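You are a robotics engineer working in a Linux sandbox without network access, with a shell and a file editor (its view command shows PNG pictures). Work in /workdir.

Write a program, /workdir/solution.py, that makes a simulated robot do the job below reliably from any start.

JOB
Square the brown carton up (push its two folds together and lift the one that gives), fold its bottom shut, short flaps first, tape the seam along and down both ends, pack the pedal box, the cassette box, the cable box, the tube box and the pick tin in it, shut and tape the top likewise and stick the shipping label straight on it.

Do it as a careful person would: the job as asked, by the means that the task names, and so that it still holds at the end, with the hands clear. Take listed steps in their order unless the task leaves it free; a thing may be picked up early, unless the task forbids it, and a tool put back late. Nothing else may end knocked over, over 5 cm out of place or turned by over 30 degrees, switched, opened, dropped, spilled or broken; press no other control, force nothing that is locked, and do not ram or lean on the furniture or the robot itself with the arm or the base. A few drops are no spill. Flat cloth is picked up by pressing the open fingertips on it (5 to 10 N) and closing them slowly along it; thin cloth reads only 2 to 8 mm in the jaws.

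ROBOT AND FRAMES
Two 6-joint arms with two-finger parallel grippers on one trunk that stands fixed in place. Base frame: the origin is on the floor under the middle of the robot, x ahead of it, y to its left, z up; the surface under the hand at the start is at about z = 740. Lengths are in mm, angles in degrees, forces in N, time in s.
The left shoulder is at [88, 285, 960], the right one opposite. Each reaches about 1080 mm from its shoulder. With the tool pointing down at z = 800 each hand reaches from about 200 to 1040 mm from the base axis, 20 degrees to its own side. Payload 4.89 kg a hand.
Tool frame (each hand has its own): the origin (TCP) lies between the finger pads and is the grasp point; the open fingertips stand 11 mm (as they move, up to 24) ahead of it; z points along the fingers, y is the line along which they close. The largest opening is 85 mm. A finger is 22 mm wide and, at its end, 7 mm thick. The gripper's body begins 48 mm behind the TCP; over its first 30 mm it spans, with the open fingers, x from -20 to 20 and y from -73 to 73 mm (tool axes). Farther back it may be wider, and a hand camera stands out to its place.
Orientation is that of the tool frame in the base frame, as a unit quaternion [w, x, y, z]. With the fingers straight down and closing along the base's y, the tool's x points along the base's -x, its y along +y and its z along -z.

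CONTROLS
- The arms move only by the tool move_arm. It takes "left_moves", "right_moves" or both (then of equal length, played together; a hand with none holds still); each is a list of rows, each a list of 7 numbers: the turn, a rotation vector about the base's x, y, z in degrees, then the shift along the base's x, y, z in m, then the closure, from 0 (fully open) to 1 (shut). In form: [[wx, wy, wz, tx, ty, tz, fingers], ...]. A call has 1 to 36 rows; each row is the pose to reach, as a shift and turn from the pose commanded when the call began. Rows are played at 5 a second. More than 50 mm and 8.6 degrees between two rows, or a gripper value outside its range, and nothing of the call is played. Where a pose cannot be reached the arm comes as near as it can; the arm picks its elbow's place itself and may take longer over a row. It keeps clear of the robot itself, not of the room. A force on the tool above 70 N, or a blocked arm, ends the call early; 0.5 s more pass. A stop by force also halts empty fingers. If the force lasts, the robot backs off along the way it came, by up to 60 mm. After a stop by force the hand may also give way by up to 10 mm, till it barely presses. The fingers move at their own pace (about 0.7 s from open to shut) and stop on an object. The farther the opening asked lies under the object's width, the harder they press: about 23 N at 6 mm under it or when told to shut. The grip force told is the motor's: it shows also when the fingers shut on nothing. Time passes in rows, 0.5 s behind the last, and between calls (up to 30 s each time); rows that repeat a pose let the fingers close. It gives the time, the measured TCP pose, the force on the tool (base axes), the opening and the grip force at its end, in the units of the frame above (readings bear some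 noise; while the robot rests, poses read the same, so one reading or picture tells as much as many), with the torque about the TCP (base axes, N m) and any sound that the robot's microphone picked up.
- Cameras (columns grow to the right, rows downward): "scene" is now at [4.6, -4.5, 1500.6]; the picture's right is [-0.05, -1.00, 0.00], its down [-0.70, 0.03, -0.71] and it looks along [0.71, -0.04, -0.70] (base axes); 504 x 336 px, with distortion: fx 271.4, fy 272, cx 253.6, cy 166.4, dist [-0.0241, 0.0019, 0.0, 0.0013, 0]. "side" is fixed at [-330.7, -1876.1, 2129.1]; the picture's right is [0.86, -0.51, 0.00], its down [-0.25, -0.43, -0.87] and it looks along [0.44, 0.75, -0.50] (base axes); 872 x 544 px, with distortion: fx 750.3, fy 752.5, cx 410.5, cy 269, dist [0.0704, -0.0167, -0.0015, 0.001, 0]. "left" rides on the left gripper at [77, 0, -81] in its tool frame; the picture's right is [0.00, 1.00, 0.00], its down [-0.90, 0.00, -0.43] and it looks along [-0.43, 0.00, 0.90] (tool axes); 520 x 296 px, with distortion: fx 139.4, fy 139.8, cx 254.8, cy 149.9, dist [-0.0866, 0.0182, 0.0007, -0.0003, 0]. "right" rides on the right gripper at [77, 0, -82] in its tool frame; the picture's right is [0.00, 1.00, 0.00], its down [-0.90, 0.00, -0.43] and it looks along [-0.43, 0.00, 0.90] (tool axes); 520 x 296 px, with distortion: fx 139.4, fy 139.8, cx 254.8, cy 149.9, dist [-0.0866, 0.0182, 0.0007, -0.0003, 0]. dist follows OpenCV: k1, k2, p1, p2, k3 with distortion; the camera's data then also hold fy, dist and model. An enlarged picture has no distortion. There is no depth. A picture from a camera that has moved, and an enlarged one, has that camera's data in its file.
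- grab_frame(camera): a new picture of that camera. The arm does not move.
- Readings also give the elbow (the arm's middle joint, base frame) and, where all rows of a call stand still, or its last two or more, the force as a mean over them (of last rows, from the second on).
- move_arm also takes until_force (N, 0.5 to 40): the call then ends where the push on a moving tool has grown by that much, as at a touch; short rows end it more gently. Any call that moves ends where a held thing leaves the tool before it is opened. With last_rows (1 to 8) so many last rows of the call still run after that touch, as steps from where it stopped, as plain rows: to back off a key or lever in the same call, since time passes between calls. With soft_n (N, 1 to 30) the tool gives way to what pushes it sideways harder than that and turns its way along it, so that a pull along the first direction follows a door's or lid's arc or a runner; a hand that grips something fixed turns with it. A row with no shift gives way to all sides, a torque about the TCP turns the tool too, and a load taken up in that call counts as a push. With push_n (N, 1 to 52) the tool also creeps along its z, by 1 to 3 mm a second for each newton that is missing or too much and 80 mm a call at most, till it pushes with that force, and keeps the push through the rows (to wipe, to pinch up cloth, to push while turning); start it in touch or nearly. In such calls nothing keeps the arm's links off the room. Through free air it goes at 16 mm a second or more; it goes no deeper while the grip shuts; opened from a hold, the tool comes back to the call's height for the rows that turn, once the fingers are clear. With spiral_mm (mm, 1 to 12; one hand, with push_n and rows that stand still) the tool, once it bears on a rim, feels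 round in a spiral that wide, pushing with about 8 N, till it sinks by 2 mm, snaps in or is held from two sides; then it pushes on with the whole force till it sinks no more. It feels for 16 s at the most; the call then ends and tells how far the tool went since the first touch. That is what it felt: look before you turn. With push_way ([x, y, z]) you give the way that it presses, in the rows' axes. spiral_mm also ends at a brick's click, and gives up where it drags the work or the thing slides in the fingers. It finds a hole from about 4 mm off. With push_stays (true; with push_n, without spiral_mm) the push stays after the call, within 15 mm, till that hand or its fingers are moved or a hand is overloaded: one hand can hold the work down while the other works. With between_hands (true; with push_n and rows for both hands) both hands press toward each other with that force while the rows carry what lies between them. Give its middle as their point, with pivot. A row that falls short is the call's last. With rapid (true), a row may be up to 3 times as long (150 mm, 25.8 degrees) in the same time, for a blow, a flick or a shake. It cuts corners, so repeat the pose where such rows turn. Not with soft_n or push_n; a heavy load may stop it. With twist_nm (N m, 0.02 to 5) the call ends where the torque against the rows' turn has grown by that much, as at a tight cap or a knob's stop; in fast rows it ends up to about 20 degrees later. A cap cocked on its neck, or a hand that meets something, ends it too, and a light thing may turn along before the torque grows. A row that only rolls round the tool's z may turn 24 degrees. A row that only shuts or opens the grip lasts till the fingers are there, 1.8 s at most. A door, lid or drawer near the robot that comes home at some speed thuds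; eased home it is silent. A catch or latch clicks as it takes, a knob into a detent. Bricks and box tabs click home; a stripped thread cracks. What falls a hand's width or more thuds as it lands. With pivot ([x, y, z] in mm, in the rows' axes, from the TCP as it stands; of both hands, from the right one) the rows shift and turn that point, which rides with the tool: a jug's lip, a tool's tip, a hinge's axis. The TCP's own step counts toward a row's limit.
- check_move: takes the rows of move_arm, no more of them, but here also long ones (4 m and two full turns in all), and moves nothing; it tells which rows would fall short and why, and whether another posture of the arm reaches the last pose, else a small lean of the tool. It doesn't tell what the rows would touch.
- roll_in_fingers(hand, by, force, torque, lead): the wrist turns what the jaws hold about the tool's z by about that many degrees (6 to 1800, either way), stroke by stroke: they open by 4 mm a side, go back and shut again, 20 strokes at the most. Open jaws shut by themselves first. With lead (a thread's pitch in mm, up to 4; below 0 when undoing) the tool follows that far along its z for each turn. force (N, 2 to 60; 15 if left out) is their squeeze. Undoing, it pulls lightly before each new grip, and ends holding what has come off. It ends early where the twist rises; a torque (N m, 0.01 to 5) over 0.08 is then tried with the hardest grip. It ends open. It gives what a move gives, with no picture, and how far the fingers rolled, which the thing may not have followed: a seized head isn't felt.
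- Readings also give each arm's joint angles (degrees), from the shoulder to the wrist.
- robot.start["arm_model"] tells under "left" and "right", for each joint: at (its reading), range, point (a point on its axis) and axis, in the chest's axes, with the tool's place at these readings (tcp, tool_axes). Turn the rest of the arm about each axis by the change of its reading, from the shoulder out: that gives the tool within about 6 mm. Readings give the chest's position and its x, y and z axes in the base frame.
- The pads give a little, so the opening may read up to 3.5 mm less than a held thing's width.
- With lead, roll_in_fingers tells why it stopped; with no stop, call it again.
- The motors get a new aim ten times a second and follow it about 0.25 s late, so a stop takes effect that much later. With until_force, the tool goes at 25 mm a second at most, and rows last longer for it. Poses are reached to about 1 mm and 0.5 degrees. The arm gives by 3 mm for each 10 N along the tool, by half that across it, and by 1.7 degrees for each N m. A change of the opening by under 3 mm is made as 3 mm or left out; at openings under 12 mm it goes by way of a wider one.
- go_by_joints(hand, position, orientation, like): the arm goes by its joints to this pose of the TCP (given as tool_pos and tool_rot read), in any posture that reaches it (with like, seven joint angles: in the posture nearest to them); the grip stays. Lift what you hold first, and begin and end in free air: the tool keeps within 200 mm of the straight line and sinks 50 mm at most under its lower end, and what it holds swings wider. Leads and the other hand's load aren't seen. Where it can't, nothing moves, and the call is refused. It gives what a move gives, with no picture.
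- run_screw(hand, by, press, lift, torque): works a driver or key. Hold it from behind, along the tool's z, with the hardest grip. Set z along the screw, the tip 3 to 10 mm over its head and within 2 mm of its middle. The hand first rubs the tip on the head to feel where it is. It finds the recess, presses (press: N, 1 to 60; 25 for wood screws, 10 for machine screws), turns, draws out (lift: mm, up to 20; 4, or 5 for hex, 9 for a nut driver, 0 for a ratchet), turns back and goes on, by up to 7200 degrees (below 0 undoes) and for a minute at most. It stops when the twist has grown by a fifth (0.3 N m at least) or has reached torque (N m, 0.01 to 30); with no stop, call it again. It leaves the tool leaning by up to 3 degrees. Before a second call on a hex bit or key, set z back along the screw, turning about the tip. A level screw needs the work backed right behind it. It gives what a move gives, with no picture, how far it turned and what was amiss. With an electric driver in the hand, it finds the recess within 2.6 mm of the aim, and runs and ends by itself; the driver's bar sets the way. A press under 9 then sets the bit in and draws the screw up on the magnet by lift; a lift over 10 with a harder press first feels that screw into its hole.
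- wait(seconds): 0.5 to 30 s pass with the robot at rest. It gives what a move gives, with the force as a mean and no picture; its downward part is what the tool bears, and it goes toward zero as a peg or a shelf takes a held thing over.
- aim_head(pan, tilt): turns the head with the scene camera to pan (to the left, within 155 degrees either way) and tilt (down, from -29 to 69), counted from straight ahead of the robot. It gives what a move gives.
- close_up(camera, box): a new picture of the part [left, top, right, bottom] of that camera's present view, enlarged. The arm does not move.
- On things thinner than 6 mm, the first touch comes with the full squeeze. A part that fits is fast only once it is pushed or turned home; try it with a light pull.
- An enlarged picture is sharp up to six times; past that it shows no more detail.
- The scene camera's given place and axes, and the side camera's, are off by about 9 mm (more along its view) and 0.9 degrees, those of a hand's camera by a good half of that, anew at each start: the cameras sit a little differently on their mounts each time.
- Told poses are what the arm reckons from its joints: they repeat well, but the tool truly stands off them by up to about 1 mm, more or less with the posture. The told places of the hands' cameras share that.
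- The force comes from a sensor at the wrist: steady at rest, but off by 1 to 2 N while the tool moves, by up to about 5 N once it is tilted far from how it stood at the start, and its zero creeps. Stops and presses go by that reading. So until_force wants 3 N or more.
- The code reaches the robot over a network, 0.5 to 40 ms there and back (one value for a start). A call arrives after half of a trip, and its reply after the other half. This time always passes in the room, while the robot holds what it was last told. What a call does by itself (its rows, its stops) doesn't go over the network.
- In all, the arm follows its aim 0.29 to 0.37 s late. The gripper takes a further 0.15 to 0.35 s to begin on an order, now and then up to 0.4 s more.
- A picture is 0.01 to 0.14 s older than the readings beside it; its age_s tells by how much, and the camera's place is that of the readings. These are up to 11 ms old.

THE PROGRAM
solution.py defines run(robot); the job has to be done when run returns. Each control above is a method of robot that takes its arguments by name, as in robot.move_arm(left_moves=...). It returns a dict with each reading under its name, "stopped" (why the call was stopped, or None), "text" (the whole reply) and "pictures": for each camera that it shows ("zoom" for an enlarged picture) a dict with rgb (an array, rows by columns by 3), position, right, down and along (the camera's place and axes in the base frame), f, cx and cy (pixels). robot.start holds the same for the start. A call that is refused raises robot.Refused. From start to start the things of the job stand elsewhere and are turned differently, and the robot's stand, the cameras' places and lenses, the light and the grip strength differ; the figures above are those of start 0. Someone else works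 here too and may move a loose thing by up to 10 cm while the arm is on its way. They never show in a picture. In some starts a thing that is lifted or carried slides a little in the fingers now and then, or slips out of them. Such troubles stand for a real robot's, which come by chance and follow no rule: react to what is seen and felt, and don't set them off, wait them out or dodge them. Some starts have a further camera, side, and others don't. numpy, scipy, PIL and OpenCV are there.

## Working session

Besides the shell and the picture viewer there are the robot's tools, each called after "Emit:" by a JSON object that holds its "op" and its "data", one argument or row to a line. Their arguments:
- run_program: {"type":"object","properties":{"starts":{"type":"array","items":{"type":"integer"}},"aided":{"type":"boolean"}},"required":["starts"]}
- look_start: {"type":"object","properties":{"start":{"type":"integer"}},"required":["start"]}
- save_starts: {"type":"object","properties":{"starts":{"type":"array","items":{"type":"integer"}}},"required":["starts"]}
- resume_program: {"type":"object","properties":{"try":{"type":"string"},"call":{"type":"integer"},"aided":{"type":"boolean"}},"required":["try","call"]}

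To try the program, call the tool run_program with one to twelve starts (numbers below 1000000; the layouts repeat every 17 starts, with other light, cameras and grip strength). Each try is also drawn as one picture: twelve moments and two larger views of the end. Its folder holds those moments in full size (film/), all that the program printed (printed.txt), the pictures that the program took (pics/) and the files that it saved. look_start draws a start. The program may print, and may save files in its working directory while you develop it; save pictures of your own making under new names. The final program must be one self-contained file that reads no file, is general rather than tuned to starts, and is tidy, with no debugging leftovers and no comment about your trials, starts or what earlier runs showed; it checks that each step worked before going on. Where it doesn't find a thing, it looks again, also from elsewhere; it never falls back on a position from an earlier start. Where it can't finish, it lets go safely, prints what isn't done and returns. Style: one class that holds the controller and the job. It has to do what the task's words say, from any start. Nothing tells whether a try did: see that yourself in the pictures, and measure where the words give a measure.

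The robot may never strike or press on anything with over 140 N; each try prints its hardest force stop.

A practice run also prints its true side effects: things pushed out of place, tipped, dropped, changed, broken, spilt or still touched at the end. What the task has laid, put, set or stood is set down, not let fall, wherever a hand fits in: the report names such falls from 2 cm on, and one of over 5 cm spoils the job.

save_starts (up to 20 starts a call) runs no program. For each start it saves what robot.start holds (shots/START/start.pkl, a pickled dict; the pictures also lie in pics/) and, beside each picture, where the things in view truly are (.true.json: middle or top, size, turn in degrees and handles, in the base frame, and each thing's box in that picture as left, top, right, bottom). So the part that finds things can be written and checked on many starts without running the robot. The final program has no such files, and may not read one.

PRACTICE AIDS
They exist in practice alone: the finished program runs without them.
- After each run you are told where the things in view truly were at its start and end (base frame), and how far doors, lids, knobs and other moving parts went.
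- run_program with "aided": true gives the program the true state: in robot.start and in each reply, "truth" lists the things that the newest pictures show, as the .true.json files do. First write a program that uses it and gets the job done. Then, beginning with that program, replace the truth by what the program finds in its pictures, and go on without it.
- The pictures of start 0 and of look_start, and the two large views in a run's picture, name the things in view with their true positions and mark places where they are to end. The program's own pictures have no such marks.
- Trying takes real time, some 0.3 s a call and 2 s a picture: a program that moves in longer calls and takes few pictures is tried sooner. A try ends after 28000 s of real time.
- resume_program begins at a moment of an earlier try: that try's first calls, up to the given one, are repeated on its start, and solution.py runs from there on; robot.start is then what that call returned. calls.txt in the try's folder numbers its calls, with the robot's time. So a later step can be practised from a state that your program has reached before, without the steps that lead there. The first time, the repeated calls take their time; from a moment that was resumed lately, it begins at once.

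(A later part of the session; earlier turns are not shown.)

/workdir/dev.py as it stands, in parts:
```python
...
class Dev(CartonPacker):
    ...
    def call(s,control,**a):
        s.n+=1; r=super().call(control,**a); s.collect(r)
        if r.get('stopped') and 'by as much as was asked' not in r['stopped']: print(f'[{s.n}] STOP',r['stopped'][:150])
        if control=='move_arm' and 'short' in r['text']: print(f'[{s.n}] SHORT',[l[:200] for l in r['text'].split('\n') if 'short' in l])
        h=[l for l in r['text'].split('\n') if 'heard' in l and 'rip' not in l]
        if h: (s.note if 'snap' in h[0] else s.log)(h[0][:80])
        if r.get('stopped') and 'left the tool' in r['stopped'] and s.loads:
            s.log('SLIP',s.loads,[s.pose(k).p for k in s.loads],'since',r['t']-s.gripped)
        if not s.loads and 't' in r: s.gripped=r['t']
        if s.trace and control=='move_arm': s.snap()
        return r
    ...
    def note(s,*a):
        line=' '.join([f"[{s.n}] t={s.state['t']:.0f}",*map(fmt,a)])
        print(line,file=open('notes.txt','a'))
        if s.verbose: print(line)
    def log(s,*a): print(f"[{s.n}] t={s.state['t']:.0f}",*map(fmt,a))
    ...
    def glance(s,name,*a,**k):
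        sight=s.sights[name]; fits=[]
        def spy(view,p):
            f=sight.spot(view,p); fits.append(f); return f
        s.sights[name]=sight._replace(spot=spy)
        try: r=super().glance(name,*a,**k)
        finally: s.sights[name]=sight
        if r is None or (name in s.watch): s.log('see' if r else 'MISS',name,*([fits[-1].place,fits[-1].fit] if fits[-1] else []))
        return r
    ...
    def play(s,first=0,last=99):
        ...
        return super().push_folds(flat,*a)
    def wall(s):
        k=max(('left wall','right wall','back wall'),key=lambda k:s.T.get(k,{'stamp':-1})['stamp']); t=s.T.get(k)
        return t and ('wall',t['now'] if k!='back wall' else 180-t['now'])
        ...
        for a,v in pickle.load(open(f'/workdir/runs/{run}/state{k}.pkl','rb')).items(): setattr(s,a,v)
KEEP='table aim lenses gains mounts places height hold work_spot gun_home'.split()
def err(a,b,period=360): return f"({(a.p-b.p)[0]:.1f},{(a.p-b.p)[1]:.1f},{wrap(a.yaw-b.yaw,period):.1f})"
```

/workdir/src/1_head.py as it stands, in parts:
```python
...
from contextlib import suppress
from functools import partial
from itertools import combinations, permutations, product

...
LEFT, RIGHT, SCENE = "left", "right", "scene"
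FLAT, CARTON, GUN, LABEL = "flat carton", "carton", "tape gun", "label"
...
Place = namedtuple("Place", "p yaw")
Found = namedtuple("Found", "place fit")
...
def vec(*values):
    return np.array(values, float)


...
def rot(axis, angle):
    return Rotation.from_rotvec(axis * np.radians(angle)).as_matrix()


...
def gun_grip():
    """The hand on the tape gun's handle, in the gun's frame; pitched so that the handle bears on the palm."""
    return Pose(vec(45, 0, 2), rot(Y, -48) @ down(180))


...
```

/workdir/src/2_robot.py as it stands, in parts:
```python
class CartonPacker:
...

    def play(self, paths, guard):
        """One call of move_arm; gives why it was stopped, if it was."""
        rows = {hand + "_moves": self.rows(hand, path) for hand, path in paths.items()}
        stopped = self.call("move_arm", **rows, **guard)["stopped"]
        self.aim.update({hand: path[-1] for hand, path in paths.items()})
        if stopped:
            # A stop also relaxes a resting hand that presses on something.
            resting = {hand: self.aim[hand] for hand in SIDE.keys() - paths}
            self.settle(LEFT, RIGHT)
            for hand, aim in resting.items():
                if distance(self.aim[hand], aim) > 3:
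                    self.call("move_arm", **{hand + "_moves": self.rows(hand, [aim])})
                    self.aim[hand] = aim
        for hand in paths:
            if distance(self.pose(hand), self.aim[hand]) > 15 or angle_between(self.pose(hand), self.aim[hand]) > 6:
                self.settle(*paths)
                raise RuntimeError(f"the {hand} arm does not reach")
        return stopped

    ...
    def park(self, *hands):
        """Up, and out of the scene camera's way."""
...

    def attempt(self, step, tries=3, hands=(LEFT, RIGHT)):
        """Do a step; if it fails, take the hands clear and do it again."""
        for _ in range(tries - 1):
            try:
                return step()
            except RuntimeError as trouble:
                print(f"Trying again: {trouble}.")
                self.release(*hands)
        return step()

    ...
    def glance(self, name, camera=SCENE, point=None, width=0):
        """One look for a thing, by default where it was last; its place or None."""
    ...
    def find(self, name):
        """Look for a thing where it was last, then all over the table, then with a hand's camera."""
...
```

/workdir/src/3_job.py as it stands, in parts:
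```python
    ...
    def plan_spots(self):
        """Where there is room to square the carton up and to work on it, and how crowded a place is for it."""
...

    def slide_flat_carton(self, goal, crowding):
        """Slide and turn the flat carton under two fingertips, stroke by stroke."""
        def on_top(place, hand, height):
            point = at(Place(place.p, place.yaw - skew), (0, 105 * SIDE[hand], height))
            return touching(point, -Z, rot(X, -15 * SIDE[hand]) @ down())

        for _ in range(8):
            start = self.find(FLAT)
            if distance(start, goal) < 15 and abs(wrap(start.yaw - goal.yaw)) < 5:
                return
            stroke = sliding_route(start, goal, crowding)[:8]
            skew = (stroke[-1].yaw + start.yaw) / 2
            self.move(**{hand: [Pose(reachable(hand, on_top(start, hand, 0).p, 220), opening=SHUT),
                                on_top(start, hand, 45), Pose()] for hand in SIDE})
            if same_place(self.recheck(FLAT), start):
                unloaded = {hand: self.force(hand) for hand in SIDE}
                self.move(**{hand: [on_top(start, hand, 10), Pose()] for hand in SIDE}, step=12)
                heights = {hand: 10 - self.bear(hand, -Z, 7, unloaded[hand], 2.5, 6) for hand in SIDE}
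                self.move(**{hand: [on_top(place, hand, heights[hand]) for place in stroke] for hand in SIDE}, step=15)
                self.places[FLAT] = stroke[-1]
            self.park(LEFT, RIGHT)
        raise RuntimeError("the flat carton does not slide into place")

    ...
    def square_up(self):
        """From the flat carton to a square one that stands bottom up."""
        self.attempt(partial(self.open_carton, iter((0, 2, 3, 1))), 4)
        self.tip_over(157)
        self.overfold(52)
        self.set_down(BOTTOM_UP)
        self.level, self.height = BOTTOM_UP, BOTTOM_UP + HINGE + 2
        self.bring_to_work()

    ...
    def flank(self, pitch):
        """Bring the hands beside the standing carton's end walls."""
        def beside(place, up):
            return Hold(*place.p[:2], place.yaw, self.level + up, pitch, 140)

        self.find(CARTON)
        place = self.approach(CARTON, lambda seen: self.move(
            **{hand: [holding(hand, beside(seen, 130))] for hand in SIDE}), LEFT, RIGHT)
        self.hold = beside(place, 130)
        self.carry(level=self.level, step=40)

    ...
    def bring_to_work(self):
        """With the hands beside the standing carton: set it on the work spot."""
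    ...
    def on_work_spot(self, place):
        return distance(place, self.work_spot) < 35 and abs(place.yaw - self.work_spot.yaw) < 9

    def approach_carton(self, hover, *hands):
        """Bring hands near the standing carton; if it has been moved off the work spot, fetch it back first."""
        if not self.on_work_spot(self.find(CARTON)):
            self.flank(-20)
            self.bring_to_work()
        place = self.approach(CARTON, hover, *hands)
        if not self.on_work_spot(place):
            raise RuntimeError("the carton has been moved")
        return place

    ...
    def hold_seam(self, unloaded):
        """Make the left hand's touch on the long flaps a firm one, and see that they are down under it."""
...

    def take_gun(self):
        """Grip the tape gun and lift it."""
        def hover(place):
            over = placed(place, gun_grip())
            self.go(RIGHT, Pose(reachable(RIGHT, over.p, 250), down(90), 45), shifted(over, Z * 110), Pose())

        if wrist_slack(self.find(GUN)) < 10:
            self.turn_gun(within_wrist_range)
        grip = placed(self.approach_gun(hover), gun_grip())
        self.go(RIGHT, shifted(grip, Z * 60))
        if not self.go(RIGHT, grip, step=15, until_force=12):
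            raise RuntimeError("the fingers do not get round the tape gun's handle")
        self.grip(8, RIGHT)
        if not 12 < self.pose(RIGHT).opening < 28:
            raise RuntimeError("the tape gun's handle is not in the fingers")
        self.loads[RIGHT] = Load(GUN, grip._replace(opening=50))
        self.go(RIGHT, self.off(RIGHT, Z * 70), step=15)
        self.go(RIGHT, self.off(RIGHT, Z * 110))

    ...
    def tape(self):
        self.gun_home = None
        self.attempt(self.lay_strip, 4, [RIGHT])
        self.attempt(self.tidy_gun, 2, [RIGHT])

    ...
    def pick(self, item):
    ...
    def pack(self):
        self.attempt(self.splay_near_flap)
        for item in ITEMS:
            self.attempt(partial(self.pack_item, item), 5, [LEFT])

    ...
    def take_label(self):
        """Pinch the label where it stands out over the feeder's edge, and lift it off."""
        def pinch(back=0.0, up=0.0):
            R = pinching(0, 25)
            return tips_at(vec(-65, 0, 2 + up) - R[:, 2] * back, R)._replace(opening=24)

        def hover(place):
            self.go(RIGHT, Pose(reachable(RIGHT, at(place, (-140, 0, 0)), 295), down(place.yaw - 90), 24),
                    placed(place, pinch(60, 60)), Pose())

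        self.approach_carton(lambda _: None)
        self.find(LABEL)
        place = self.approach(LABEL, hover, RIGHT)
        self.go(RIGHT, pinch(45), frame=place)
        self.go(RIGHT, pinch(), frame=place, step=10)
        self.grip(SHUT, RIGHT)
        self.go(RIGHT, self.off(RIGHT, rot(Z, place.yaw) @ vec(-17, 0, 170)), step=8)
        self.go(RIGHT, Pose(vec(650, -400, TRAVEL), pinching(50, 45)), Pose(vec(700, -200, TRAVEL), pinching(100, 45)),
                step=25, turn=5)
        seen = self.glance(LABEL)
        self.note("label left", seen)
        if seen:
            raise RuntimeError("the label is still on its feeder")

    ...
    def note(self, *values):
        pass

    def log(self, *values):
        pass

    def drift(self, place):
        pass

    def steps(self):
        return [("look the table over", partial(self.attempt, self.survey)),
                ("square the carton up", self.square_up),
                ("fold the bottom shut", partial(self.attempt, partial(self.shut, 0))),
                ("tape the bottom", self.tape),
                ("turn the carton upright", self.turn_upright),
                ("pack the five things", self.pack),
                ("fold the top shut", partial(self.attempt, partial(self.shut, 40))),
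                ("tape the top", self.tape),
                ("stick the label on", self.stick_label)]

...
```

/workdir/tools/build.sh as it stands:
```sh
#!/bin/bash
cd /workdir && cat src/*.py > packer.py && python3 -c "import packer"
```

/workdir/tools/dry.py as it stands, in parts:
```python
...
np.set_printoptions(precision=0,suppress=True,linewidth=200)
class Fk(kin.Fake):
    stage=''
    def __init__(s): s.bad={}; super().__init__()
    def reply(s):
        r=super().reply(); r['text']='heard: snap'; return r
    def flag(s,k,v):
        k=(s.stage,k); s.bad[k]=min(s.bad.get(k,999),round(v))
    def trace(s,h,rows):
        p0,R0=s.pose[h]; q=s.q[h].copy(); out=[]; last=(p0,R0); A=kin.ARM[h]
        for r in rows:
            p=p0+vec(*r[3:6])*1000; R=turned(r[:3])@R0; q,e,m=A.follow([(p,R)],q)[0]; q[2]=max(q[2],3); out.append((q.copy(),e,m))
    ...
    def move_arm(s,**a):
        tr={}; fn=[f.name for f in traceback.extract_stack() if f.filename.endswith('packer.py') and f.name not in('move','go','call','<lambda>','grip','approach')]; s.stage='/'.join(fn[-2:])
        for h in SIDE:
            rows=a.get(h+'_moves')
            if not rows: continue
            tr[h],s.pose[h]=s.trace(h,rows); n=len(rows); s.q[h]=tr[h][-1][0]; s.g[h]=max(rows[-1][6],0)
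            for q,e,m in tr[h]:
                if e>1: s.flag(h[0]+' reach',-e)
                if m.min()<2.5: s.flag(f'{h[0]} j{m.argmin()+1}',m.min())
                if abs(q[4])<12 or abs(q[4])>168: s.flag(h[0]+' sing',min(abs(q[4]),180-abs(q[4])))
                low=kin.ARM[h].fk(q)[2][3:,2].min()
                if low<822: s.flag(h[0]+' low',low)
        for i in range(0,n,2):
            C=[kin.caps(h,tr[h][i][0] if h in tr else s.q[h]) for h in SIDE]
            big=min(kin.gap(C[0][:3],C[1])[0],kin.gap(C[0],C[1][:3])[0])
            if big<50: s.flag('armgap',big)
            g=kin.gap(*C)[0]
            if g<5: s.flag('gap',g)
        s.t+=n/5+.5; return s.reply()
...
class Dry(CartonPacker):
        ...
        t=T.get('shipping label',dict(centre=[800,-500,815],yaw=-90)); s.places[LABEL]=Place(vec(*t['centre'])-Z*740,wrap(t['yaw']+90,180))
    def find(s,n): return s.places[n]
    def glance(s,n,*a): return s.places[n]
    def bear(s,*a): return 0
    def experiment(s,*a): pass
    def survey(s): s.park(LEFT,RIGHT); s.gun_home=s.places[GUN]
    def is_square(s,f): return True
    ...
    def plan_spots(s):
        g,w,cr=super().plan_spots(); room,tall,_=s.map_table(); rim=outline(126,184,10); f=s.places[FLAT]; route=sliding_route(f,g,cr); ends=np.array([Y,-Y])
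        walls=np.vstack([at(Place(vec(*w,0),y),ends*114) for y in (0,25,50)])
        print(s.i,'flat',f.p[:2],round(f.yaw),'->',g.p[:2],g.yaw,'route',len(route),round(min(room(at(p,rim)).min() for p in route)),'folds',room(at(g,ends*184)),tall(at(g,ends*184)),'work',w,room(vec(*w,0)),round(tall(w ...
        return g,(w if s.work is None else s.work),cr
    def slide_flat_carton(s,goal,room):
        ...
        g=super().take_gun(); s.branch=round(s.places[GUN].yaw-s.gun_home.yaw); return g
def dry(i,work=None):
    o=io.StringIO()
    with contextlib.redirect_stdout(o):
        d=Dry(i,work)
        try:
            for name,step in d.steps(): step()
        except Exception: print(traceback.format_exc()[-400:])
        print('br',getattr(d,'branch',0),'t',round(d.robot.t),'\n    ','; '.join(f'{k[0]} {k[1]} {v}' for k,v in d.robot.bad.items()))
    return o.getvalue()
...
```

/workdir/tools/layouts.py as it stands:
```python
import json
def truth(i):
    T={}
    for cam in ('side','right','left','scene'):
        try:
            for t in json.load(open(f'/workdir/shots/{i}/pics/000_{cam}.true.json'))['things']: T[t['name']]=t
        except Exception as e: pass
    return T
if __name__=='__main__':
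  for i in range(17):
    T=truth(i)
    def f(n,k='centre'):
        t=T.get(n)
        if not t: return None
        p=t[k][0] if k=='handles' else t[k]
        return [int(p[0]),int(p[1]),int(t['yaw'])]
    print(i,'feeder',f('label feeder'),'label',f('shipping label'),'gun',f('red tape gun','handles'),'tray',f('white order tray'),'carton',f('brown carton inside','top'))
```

```bash
cd /workdir && python3 - <<'E'
def edit(path,pairs):
    s=open(path).read()
    for a,b in pairs:
        assert s.count(a)==1,(s.count(a),a)
        s=s.replace(a,b)
    open(path,'w').write(s)
open('tools/ed.py','w').write('''def edit(path,*pairs):
    path='/workdir/'+path; s=open(path).read()
    for a,b in pairs:
        assert s.count(a)==1,(s.count(a),a)
        s=s.replace(a,b)
    open(path,'w').write(s)
def between(path,a,b,new):
    path='/workdir/'+path; s=open(path).read(); i=s.index(a); j=s.index(b,i); open(path,'w').write(s[:i]+new+s[j:])
''')
edit('src/1_head.py',[('from functools import partial\n','')])
edit('src/2_robot.py',[('def attempt(self, step, tries=3, hands=(LEFT, RIGHT)):','def attempt(self, step, *arguments, tries=3, hands=(LEFT, RIGHT)):'),
 ('                return step()\n','                return step(*arguments)\n'),('        return step()\n','        return step(*arguments)\n')])
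edit('src/3_job.py',[('self.attempt(partial(self.open_carton, iter((0, 2, 3, 1))), 4)','self.attempt(self.open_carton, iter((0, 2, 3, 1)), tries=4)'),
 ('self.attempt(self.lay_strip, 4, [RIGHT])','self.attempt(self.lay_strip, tries=4, hands=[RIGHT])'),
 ('self.attempt(self.tidy_gun, 2, [RIGHT])','self.attempt(self.tidy_gun)'),
 ('self.attempt(partial(self.pack_item, item), 5, [LEFT])','self.attempt(self.pack_item, item, tries=5)'),
 ('partial(self.attempt, self.survey)','lambda: self.attempt(self.survey)'),
 ('partial(self.attempt, partial(self.shut, 0))','lambda: self.attempt(self.shut, 0)'),
 ('partial(self.attempt, partial(self.shut, 40))','lambda: self.attempt(self.shut, 40)'),
 ('''    def approach_carton(self, hover, *hands):
        """Bring hands near the standing carton; if it has been moved off the work spot, fetch it back first."""
        if not self.on_work_spot(self.find(CARTON)):
            self.flank(-20)
            self.bring_to_work()
        place =''','''    def centre_carton(self):
        """Find the standing carton, and fetch it back if it has been moved off the work spot."""
        if not self.on_work_spot(self.find(CARTON)):
            self.flank(-20)
            self.bring_to_work()

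    def approach_carton(self, hover, *hands):
        self.centre_carton()
        place ='''),
 ('        self.approach_carton(lambda _: None)\n','        self.centre_carton()\n'),
 ('''        self.find(CARTON)
        self.pick(item)''','''        self.centre_carton()
        self.pick(item)'''),
])
edit('dev.py',[("KEEP='table aim lenses gains mounts places height hold work_spot gun_home'.split()","KEEP='table aim lenses gains mounts places level height hold work_spot gun_home'.split()"),
 ("s.log('SLIP',s.loads,","s.log('SLIP',[l.name for l in s.loads.values()],"),
 ("    def wall(s):","""    def drift(s,place):
        seen=s.glance(CARTON)
        return seen and ((seen.p-place.p)@rot(Z,place.yaw),seen.yaw-place.yaw)
    def calibrate(s):
        super().calibrate(); s.note('mounts',np.concatenate(list(s.mounts.values())))
    def wall(s):"""),
 ("        if r is None or (name in s.watch): s.log(","        s.note('glance',name,*([fits[-1].place,fits[-1].fit] if fits[-1] else []))\n        if (r is None and not (name==LABEL and s.level)) or (name in s.watch): s.log("),
 ("        if s.verbose: print(line)","        if s.verbose and a[0]!='glance': print(line)"),
])
edit('tools/dry.py',[("    def glance(s,n,*a): return s.places[n]\n","    def glance(s,n,*a): return None if n==LABEL and s.aim[RIGHT].opening==0 else s.places[n]\n    def hold_seam(s,u): pass\n    def attempt(s,step,*a,**k): return step(*a)\n"),
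 ("s.park(LEFT,RIGHT); s.gun_home=s.places[GUN]","s.park(LEFT,RIGHT)"),
 ("class Fk(","packer.spot_box=lambda v,n,*a: Found(n,1); packer.tape_cover=lambda *a:1; packer.grip_on_gun=lambda *a: gun_grip(); packer.spot_block=lambda *a: Found(Place(vec(0,0,0),140),1); packer.coloured=lambda *a: np.ones((30,30),bool)\nimport warnings; warnings.simplefilter('ignore')\nclass Fk("),
 ("    stage=''\n","    stage=''; Refused=KeyError\n"),
 ("g,w,cr=super().plan_spots();","g,W,cr=super().plan_spots(); w=W.p[:2];"),
 ("return g,(w if s.work is None else s.work),cr","return g,(W if s.work is None else Place(vec(*s.work,0),50)),cr"),
 ("not in('move','go',","not in('move','play','go',"),
 ("        print(s.i,'flat'","        if s.work is not None or not VERB: print(s.i,w,end=' ')\n        else: print(s.i,'flat'"),
 ("def dry(","VERB=0\ndef dry("),
])
s=open('tools/dry.py').read()
a=s.index("    def slide_flat_carton"); b=s.index("    def take_gun")
open('tools/dry.py','w').write(s[:a]+s[b:])
E
tools/build.sh; time python3 tools/dry.py "[(i,) for i in range(17)]" 2>&1 | cut -c1-420
```

```text
0 [705. -15.] br 0 t 554 
     run_tape/roll armgap 49
1 [705. -15.] br -11 t 591 
     run_tape/roll armgap 49
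2 [705. -10.] br 0 t 539 
     run_tape/roll armgap 45
3 [705. -15.] br -25 t 593 
     run_tape/roll armgap 49
4 [705. -15.] br -18 t 586 
     run_tape/roll armgap 49
5 [705. -15.] br 0 t 541 
     run_tape/roll armgap 49
6 [705. -15.] br -18 t 591 
     run_tape/roll armgap 49
7 [705. -15.] br -10 t 591 
     run_tape/roll armgap 49
8 [705. -15.] br -9 t 602 
     run_tape/roll armgap 49
9 [690.  15.] br 0 t 541 
     run_tape/roll armgap 25; lay_strip/run_tape armgap 46
10 [700.  -5.] br -8 t 591 
     run_tape/roll armgap 41
11 [705. -15.] br -19 t 591 
     run_tape/roll armgap 49
12 [705. -15.] br -15 t 594 
     run_tape/roll armgap 49
13 [705. -15.] br -17 t 591 
     run_tape/roll armgap 49
14 [695.   0.] br -8 t 673 
     tip_over/carry l j6 -272; tip_over/carry l reach -128; tip_over/carry r reach -128; tip_over/carry r j3 -18; tip_over/carry armgap -81; tip_over/carry gap -81; tip_over/carry r j6 -98; square_up/overfold l j6 -272; square_up/overfold r j6 -102; set_down/carry l j6 -274; set_down/carry r j6 -98; seize/carry l j6 -274; seize/carry r j6 -99; bring_to_work/carry l j6 -271; bring_to_work/carry r j6 -99; bring_to_work
15 [705. -15.] br 0 t 556 
     run_tape/roll armgap 49
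16 [705. -15.] br 0 t 552 
     run_tape/roll armgap 49
real	0m49.226s
user	1m30.960s
sys	0m0.152s
```

```bash
cd /workdir && sed -i 's/    def find(s,n): return s.places\[n\]/    def find(s,n): s.places[n]=s.places[n]._replace(yaw=wrap(s.places[n].yaw)); return s.places[n]/' tools/dry.py && python3 tools/dry.py "[(14,)]" | cut -c1-400; cat > solution.py <<'E'
import sys; sys.path.insert(0,'/workdir')
from dev import *
def run(robot):
    s=Dev(robot); s.play()
E
cp solution.py tmp/whole.py
```

```text
14 [695.   0.] br -8 t 619 
     run_tape/roll armgap 37
```

Emit:
{"op": "run_program", "data": {
  "starts": [40,43,45,48],
  "aided": true
}}

```text
start 40: the program ran to its end; ended at 0 s after 0 calls; force stops 0; side effects: none; picture: runs/065_start40/film.png
truly, at the start (base frame, mm): brown carton middle [644.0, 69.0, 742.0], turned -71.0 degrees; pedal box middle [823.0, 439.0, 764.0], turned -84.0 degrees; brown carton inside top [602.0, 55.0, 818.0], turned -71.0 degrees; cassette box middle [733.0, 435.0, 780.0], turned -89.0 degrees; cable box middle [637.0, 440.0, 759.0], turned -83.0 degrees; tube box middle [798.0, 326.0, 762.0], turned 1.0 degrees; pick tin middle [658.0, 326.0, 755.0], turned 7.0 degrees; shipping label middle [697.0, -521.0, 815.0], turned -63.0 degrees; white order tray middle [730.0, 395.0, 746.0], turned -87.0 degrees; brown carton back bottom flap middle [608.0, -102.0, 751.0], turned to 0.0 degrees (shut 90.0, open 0.0); brown carton back wall middle [692.0, -73.0, 751.0], turned to 178.0 degrees (shut 90.0, open 0.0); brown carton front bottom flap middle [560.0, 40.0, 742.0], turned to 0.0 degrees (shut 90.0, open 0.0); red tape gun middle [682.0, -308.0, 769.0], turned 7.0 degrees; brown carton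 left bottom flap middle [552.0, 75.0, 748.0], turned to 0.0 degrees (shut 90.0, open 0.0); brown carton back top flap middle [776.0, -45.0, 751.0], turned to 0.0 degrees (shut 90.0, open 0.0); brown carton left top flap middle [713.0, 129.0, 748.0], turned to 0.0 degrees (shut 90.0, open 0.0)
truly, at the end (base frame, mm): brown carton middle [644.0, 69.0, 742.0], turned -71.0 degrees; pedal box middle [823.0, 439.0, 764.0], turned -84.0 degrees; brown carton inside top [602.0, 55.0, 818.0], turned -71.0 degrees; cassette box middle [733.0, 435.0, 780.0], turned -89.0 degrees; cable box middle [637.0, 440.0, 759.0], turned -83.0 degrees; tube box middle [798.0, 326.0, 762.0], turned 1.0 degrees; pick tin middle [658.0, 326.0, 755.0], turned 7.0 degrees; shipping label middle [697.0, -521.0, 815.0], turned -63.0 degrees; white order tray middle [730.0, 395.0, 746.0], turned -87.0 degrees; brown carton back bottom flap middle [608.0, -102.0, 751.0], turned to 0.0 degrees (shut 90.0, open 0.0); brown carton back wall middle [692.0, -73.0, 751.0], turned to 178.0 degrees (shut 90.0, open 0.0); brown carton front bottom flap middle [560.0, 40.0, 742.0], turned to 0.0 degrees (shut 90.0, open 0.0); red tape gun middle [682.0, -308.0, 769.0], turned 7.0 degrees; brown carton left bottom flap middle [552.0, 75.0, 748.0], turned to 0.0 degrees (shut 90.0, open 0.0); brown carton back top flap middle [776.0, -45.0, 751.0], turned to 0.0 degrees (shut 90.0, open 0.0); brown carton left top flap middle [713.0, 129.0, 748.0], turned to 0.0 degrees (shut 90.0, open 0.0)
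truly, parts that move: brown carton back bottom flap turns from 90 (shut) to 0 (open) degrees: 0 at the start, 0 to 0 on the way, 0 at the end; brown carton back wall turns from 90 (shut) to 0 (open) degrees: 178 at the start, 178 to 178 on the way, 178 at the end; brown carton front bottom flap turns from 90 (shut) to 0 (open) degrees: 0 at the start, 0 to 0 on the way, 0 at the end; brown carton left bottom flap turns from 90 (shut) to 0 (open) degrees: 0 at the start, 0 to 0 on the way, 0 at the end; brown carton back top flap turns from 90 (shut) to 0 (open) degrees: 0 at the start, 0 to 0 on the way, 0 at the end; brown carton left top flap turns from 90 (shut) to 0 (open) degrees: 0 at the start, 0 to 0 on the way, 0 at the end
[0] t=0 FAILED 0 uments)
  File "/workdir/packer.py", line 846, in survey
    self.park(LEFT, RIGHT)
    ~~~~~~~~~^^^^^^^^^^^^^
  File "/workdir/packer.py", line 730, in park
    self.move(**ways)
    ~~~~~~~~~^^^^^^^^
  File "/workdir/packer.py", line 662, in move
    stopped = self.play({hand: path[first:first + 36] for hand, path in paths.items()}, guard)
  File "/workdir/dev.py", line 57, in play
    if first<=k<=last:
       ^^^^^^^^^^^^^^
TypeError: '<=' not supported between instances of 'dict' and 'int'

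start 43: the program ran to its end; ended at 0 s after 0 calls; force stops 0; side effects: none; picture: runs/065_start43/film.png
truly, at the start (base frame, mm): brown carton middle [781.0, 174.0, 742.0], turned -97.0 degrees; pedal box middle [681.0, 445.0, 764.0], turned 91.0 degrees; brown carton inside top [737.0, 179.0, 818.0], turned -97.0 degrees; cassette box middle [771.0, 442.0, 780.0], turned 86.0 degrees; cable box middle [865.0, 428.0, 759.0], turned 92.0 degrees; tube box middle [715.0, 556.0, 762.0], turned 176.0 degrees; pick tin middle [855.0, 543.0, 755.0], turned -178.0 degrees; shipping label middle [838.0, -374.0, 815.0], turned -67.0 degrees; brown carton back bottom flap middle [674.0, 36.0, 751.0], turned to 0.0 degrees (shut 90.0, open 0.0); brown carton back wall middle [762.0, 25.0, 751.0], turned to 178.0 degrees (shut 90.0, open 0.0); red tape gun middle [786.0, -184.0, 769.0], turned -6.0 degrees; white order tray middle [777.0, 481.0, 746.0], turned 88.0 degrees; brown carton back top flap middle [851.0, 14.0, 751.0], turned to 0.0 degrees (shut 90.0, open 0.0); brown carton front bottom flap middle [693.0, 185.0, 742.0], turned to 0.0 degrees (shut 90.0, open 0.0); brown carton left bottom flap middle [701.0, 219.0, 748.0], turned to 0.0 degrees (shut 90.0, open 0.0); brown carton left wall middle [785.0, 208.0, 748.0], turned to 2.0 degrees (shut 90.0, open 0.0)
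truly, at the end (base frame, mm): brown carton middle [781.0, 174.0, 742.0], turned -97.0 degrees; pedal box middle [681.0, 445.0, 764.0], turned 91.0 degrees; brown carton inside top [737.0, 179.0, 818.0], turned -97.0 degrees; cassette box middle [771.0, 442.0, 780.0], turned 86.0 degrees; cable box middle [865.0, 428.0, 759.0], turned 92.0 degrees; tube box middle [715.0, 556.0, 762.0], turned 176.0 degrees; pick tin middle [855.0, 543.0, 755.0], turned -178.0 degrees; shipping label middle [838.0, -374.0, 815.0], turned -67.0 degrees; brown carton back bottom flap middle [674.0, 36.0, 751.0], turned to 0.0 degrees (shut 90.0, open 0.0); brown carton back wall middle [762.0, 25.0, 751.0], turned to 178.0 degrees (shut 90.0, open 0.0); red tape gun middle [786.0, -184.0, 769.0], turned -6.0 degrees; white order tray middle [777.0, 481.0, 746.0], turned 88.0 degrees; brown carton back top flap middle [851.0, 14.0, 751.0], turned to 0.0 degrees (shut 90.0, open 0.0); brown carton front bottom flap middle [693.0, 185.0, 742.0], turned to 0.0 degrees (shut 90.0, open 0.0); brown carton left bottom flap middle [701.0, 219.0, 748.0], turned to 0.0 degrees (shut 90.0, open 0.0); brown carton left wall middle [785.0, 208.0, 748.0], turned to 2.0 degrees (shut 90.0, open 0.0)
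truly, parts that move: brown carton back bottom flap turns from 90 (shut) to 0 (open) degrees: 0 at the start, 0 to 0 on the way, 0 at the end; brown carton back wall turns from 90 (shut) to 0 (open) degrees: 178 at the start, 178 to 178 on the way, 178 at the end; brown carton back top flap turns from 90 (shut) to 0 (open) degrees: 0 at the start, 0 to 0 on the way, 0 at the end; brown carton front bottom flap turns from 90 (shut) to 0 (open) degrees: 0 at the start, 0 to 0 on the way, 0 at the end; brown carton left bottom flap turns from 90 (shut) to 0 (open) degrees: 0 at the start, 0 to 0 on the way, 0 at the end; brown carton left wall turns from 90 (shut) to 0 (open) degrees: 2 at the start, 2 to 2 on the way, 2 at the end
[0] t=0 FAILED 0 uments)
  File "/workdir/packer.py", line 846, in survey
    self.park(LEFT, RIGHT)
    ~~~~~~~~~^^^^^^^^^^^^^
  File "/workdir/packer.py", line 730, in park
    self.move(**ways)
    ~~~~~~~~~^^^^^^^^
  File "/workdir/packer.py", line 662, in move
    stopped = self.play({hand: path[first:first + 36] for hand, path in paths.items()}, guard)
  File "/workdir/dev.py", line 57, in play
    if first<=k<=last:
       ^^^^^^^^^^^^^^
TypeError: '<=' not supported between instances of 'dict' and 'int'

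start 45: the program ran to its end; ended at 0 s after 0 calls; force stops 0; side effects: none; picture: runs/065_start45/film.png
truly, at the start (base frame, mm): pedal box middle [713.0, 258.0, 764.0], turned 94.0 degrees; brown carton inside top [720.0, -25.0, 818.0], turned -62.0 degrees; cassette box middle [803.0, 259.0, 780.0], turned 89.0 degrees; cable box middle [898.0, 250.0, 759.0], turned 95.0 degrees; tube box middle [742.0, 370.0, 762.0], turned 179.0 degrees; pick tin middle [882.0, 364.0, 755.0], turned -175.0 degrees; shipping label middle [916.0, -549.0, 815.0], turned -75.0 degrees; brown carton back bottom flap middle [751.0, -179.0, 751.0], turned to 0.0 degrees (shut 90.0, open 0.0); white order tray middle [808.0, 299.0, 746.0], turned 91.0 degrees; brown carton front bottom flap middle [681.0, -46.0, 742.0], turned to 0.0 degrees (shut 90.0, open 0.0); brown carton left bottom flap middle [668.0, -13.0, 748.0], turned to 0.0 degrees (shut 90.0, open 0.0); brown carton back wall middle [830.0, -137.0, 751.0], turned to 178.0 degrees (shut 90.0, open 0.0); red tape gun middle [791.0, -371.0, 769.0], turned 3.0 degrees; brown carton left wall middle [743.0, 27.0, 748.0], turned to 2.0 degrees (shut 90.0, open 0.0)
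truly, at the end (base frame, mm): pedal box middle [713.0, 258.0, 764.0], turned 94.0 degrees; brown carton inside top [720.0, -25.0, 818.0], turned -62.0 degrees; cassette box middle [803.0, 259.0, 780.0], turned 89.0 degrees; cable box middle [898.0, 250.0, 759.0], turned 95.0 degrees; tube box middle [742.0, 370.0, 762.0], turned 179.0 degrees; pick tin middle [882.0, 364.0, 755.0], turned -175.0 degrees; shipping label middle [916.0, -549.0, 815.0], turned -75.0 degrees; brown carton back bottom flap middle [751.0, -179.0, 751.0], turned to 0.0 degrees (shut 90.0, open 0.0); white order tray middle [808.0, 299.0, 746.0], turned 91.0 degrees; brown carton front bottom flap middle [681.0, -46.0, 742.0], turned to 0.0 degrees (shut 90.0, open 0.0); brown carton left bottom flap middle [668.0, -13.0, 748.0], turned to 0.0 degrees (shut 90.0, open 0.0); brown carton back wall middle [830.0, -137.0, 751.0], turned to 178.0 degrees (shut 90.0, open 0.0); red tape gun middle [791.0, -371.0, 769.0], turned 3.0 degrees; brown carton left wall middle [743.0, 27.0, 748.0], turned to 2.0 degrees (shut 90.0, open 0.0)
truly, parts that move: brown carton back bottom flap turns from 90 (shut) to 0 (open) degrees: 0 at the start, 0 to 0 on the way, 0 at the end; brown carton front bottom flap turns from 90 (shut) to 0 (open) degrees: 0 at the start, 0 to 0 on the way, 0 at the end; brown carton left bottom flap turns from 90 (shut) to 0 (open) degrees: 0 at the start, 0 to 0 on the way, 0 at the end; brown carton back wall turns from 90 (shut) to 0 (open) degrees: 178 at the start, 178 to 178 on the way, 178 at the end; brown carton left wall turns from 90 (shut) to 0 (open) degrees: 2 at the start, 2 to 2 on the way, 2 at the end
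[0] t=0 FAILED 0 uments)
  File "/workdir/packer.py", line 846, in survey
    self.park(LEFT, RIGHT)
    ~~~~~~~~~^^^^^^^^^^^^^
  File "/workdir/packer.py", line 730, in park
    self.move(**ways)
    ~~~~~~~~~^^^^^^^^
  File "/workdir/packer.py", line 662, in move
    stopped = self.play({hand: path[first:first + 36] for hand, path in paths.items()}, guard)
  File "/workdir/dev.py", line 57, in play
    if first<=k<=last:
       ^^^^^^^^^^^^^^
TypeError: '<=' not supported between instances of 'dict' and 'int'

start 48: the program ran to its end; ended at 0 s after 0 calls; force stops 0; side effects: none; picture: runs/065_start48/film.png
truly, at the start (base frame, mm): brown carton middle [774.0, 104.0, 742.0], turned 81.0 degrees; pedal box middle [793.0, 567.0, 764.0], turned -84.0 degrees; brown carton inside top [818.0, 97.0, 818.0], turned 81.0 degrees; cassette box middle [703.0, 563.0, 780.0], turned -89.0 degrees; cable box middle [608.0, 568.0, 759.0], turned -83.0 degrees; tube box middle [769.0, 454.0, 762.0], turned 1.0 degrees; pick tin middle [628.0, 454.0, 755.0], turned 7.0 degrees; shipping label middle [747.0, -445.0, 815.0], turned -78.0 degrees; brown carton left top flap middle [684.0, 82.0, 748.0], turned to 0.0 degrees (shut 90.0, open 0.0); brown carton front top flap middle [686.0, 117.0, 742.0], turned to 0.0 degrees (shut 90.0, open 0.0); brown carton left wall middle [768.0, 69.0, 748.0], turned to 2.0 degrees (shut 90.0, open 0.0); red tape gun middle [721.0, -242.0, 769.0], turned 2.0 degrees; brown carton left bottom flap middle [852.0, 56.0, 748.0], turned to 0.0 degrees (shut 90.0, open 0.0); brown carton back top flap middle [709.0, 266.0, 751.0], turned to 0.0 degrees (shut 90.0, open 0.0)
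truly, at the end (base frame, mm): brown carton middle [774.0, 104.0, 742.0], turned 81.0 degrees; pedal box middle [793.0, 567.0, 764.0], turned -84.0 degrees; brown carton inside top [818.0, 97.0, 818.0], turned 81.0 degrees; cassette box middle [703.0, 563.0, 780.0], turned -89.0 degrees; cable box middle [608.0, 568.0, 759.0], turned -83.0 degrees; tube box middle [769.0, 454.0, 762.0], turned 1.0 degrees; pick tin middle [628.0, 454.0, 755.0], turned 7.0 degrees; shipping label middle [747.0, -445.0, 815.0], turned -78.0 degrees; brown carton left top flap middle [684.0, 82.0, 748.0], turned to 0.0 degrees (shut 90.0, open 0.0); brown carton front top flap middle [686.0, 117.0, 742.0], turned to 0.0 degrees (shut 90.0, open 0.0); brown carton left wall middle [768.0, 69.0, 748.0], turned to 2.0 degrees (shut 90.0, open 0.0); red tape gun middle [721.0, -242.0, 769.0], turned 2.0 degrees; brown carton left bottom flap middle [852.0, 56.0, 748.0], turned to 0.0 degrees (shut 90.0, open 0.0); brown carton back top flap middle [709.0, 266.0, 751.0], turned to 0.0 degrees (shut 90.0, open 0.0)
truly, parts that move: brown carton left top flap turns from 90 (shut) to 0 (open) degrees: 0 at the start, 0 to 0 on the way, 0 at the end; brown carton front top flap turns from 90 (shut) to 0 (open) degrees: 0 at the start, 0 to 0 on the way, 0 at the end; brown carton left wall turns from 90 (shut) to 0 (open) degrees: 2 at the start, 2 to 2 on the way, 2 at the end; brown carton left bottom flap turns from 90 (shut) to 0 (open) degrees: 0 at the start, 0 to 0 on the way, 0 at the end; brown carton back top flap turns from 90 (shut) to 0 (open) degrees: 0 at the start, 0 to 0 on the way, 0 at the end
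[0] t=0 FAILED 0 uments)
  File "/workdir/packer.py", line 846, in survey
    self.park(LEFT, RIGHT)
    ~~~~~~~~~^^^^^^^^^^^^^
  File "/workdir/packer.py", line 730, in park
    self.move(**ways)
    ~~~~~~~~~^^^^^^^^
  File "/workdir/packer.py", line 662, in move
    stopped = self.play({hand: path[first:first + 36] for hand, path in paths.items()}, guard)
  File "/workdir/dev.py", line 57, in play
    if first<=k<=last:
       ^^^^^^^^^^^^^^
TypeError: '<=' not supported between instances of 'dict' and 'int'
```

```bash
cd /workdir && sed -i 's/self\.play(/self.send(/; s/def play(self, paths/def send(self, paths/' src/2_robot.py && sed -i "s/'move','play'/'move','send'/" tools/dry.py && tools/build.sh && python3 - <<'E'
import dev
print([k for k in vars(dev.Dev) if not k.startswith('__') and hasattr(dev.CartonPacker,k)])
E
python3 -m pyflakes packer.py 2>&1 | head
```

```text
['call', 'note', 'log', 'glance', 'push_folds', 'drift', 'calibrate']
python3.13: No module named pyflakes
```

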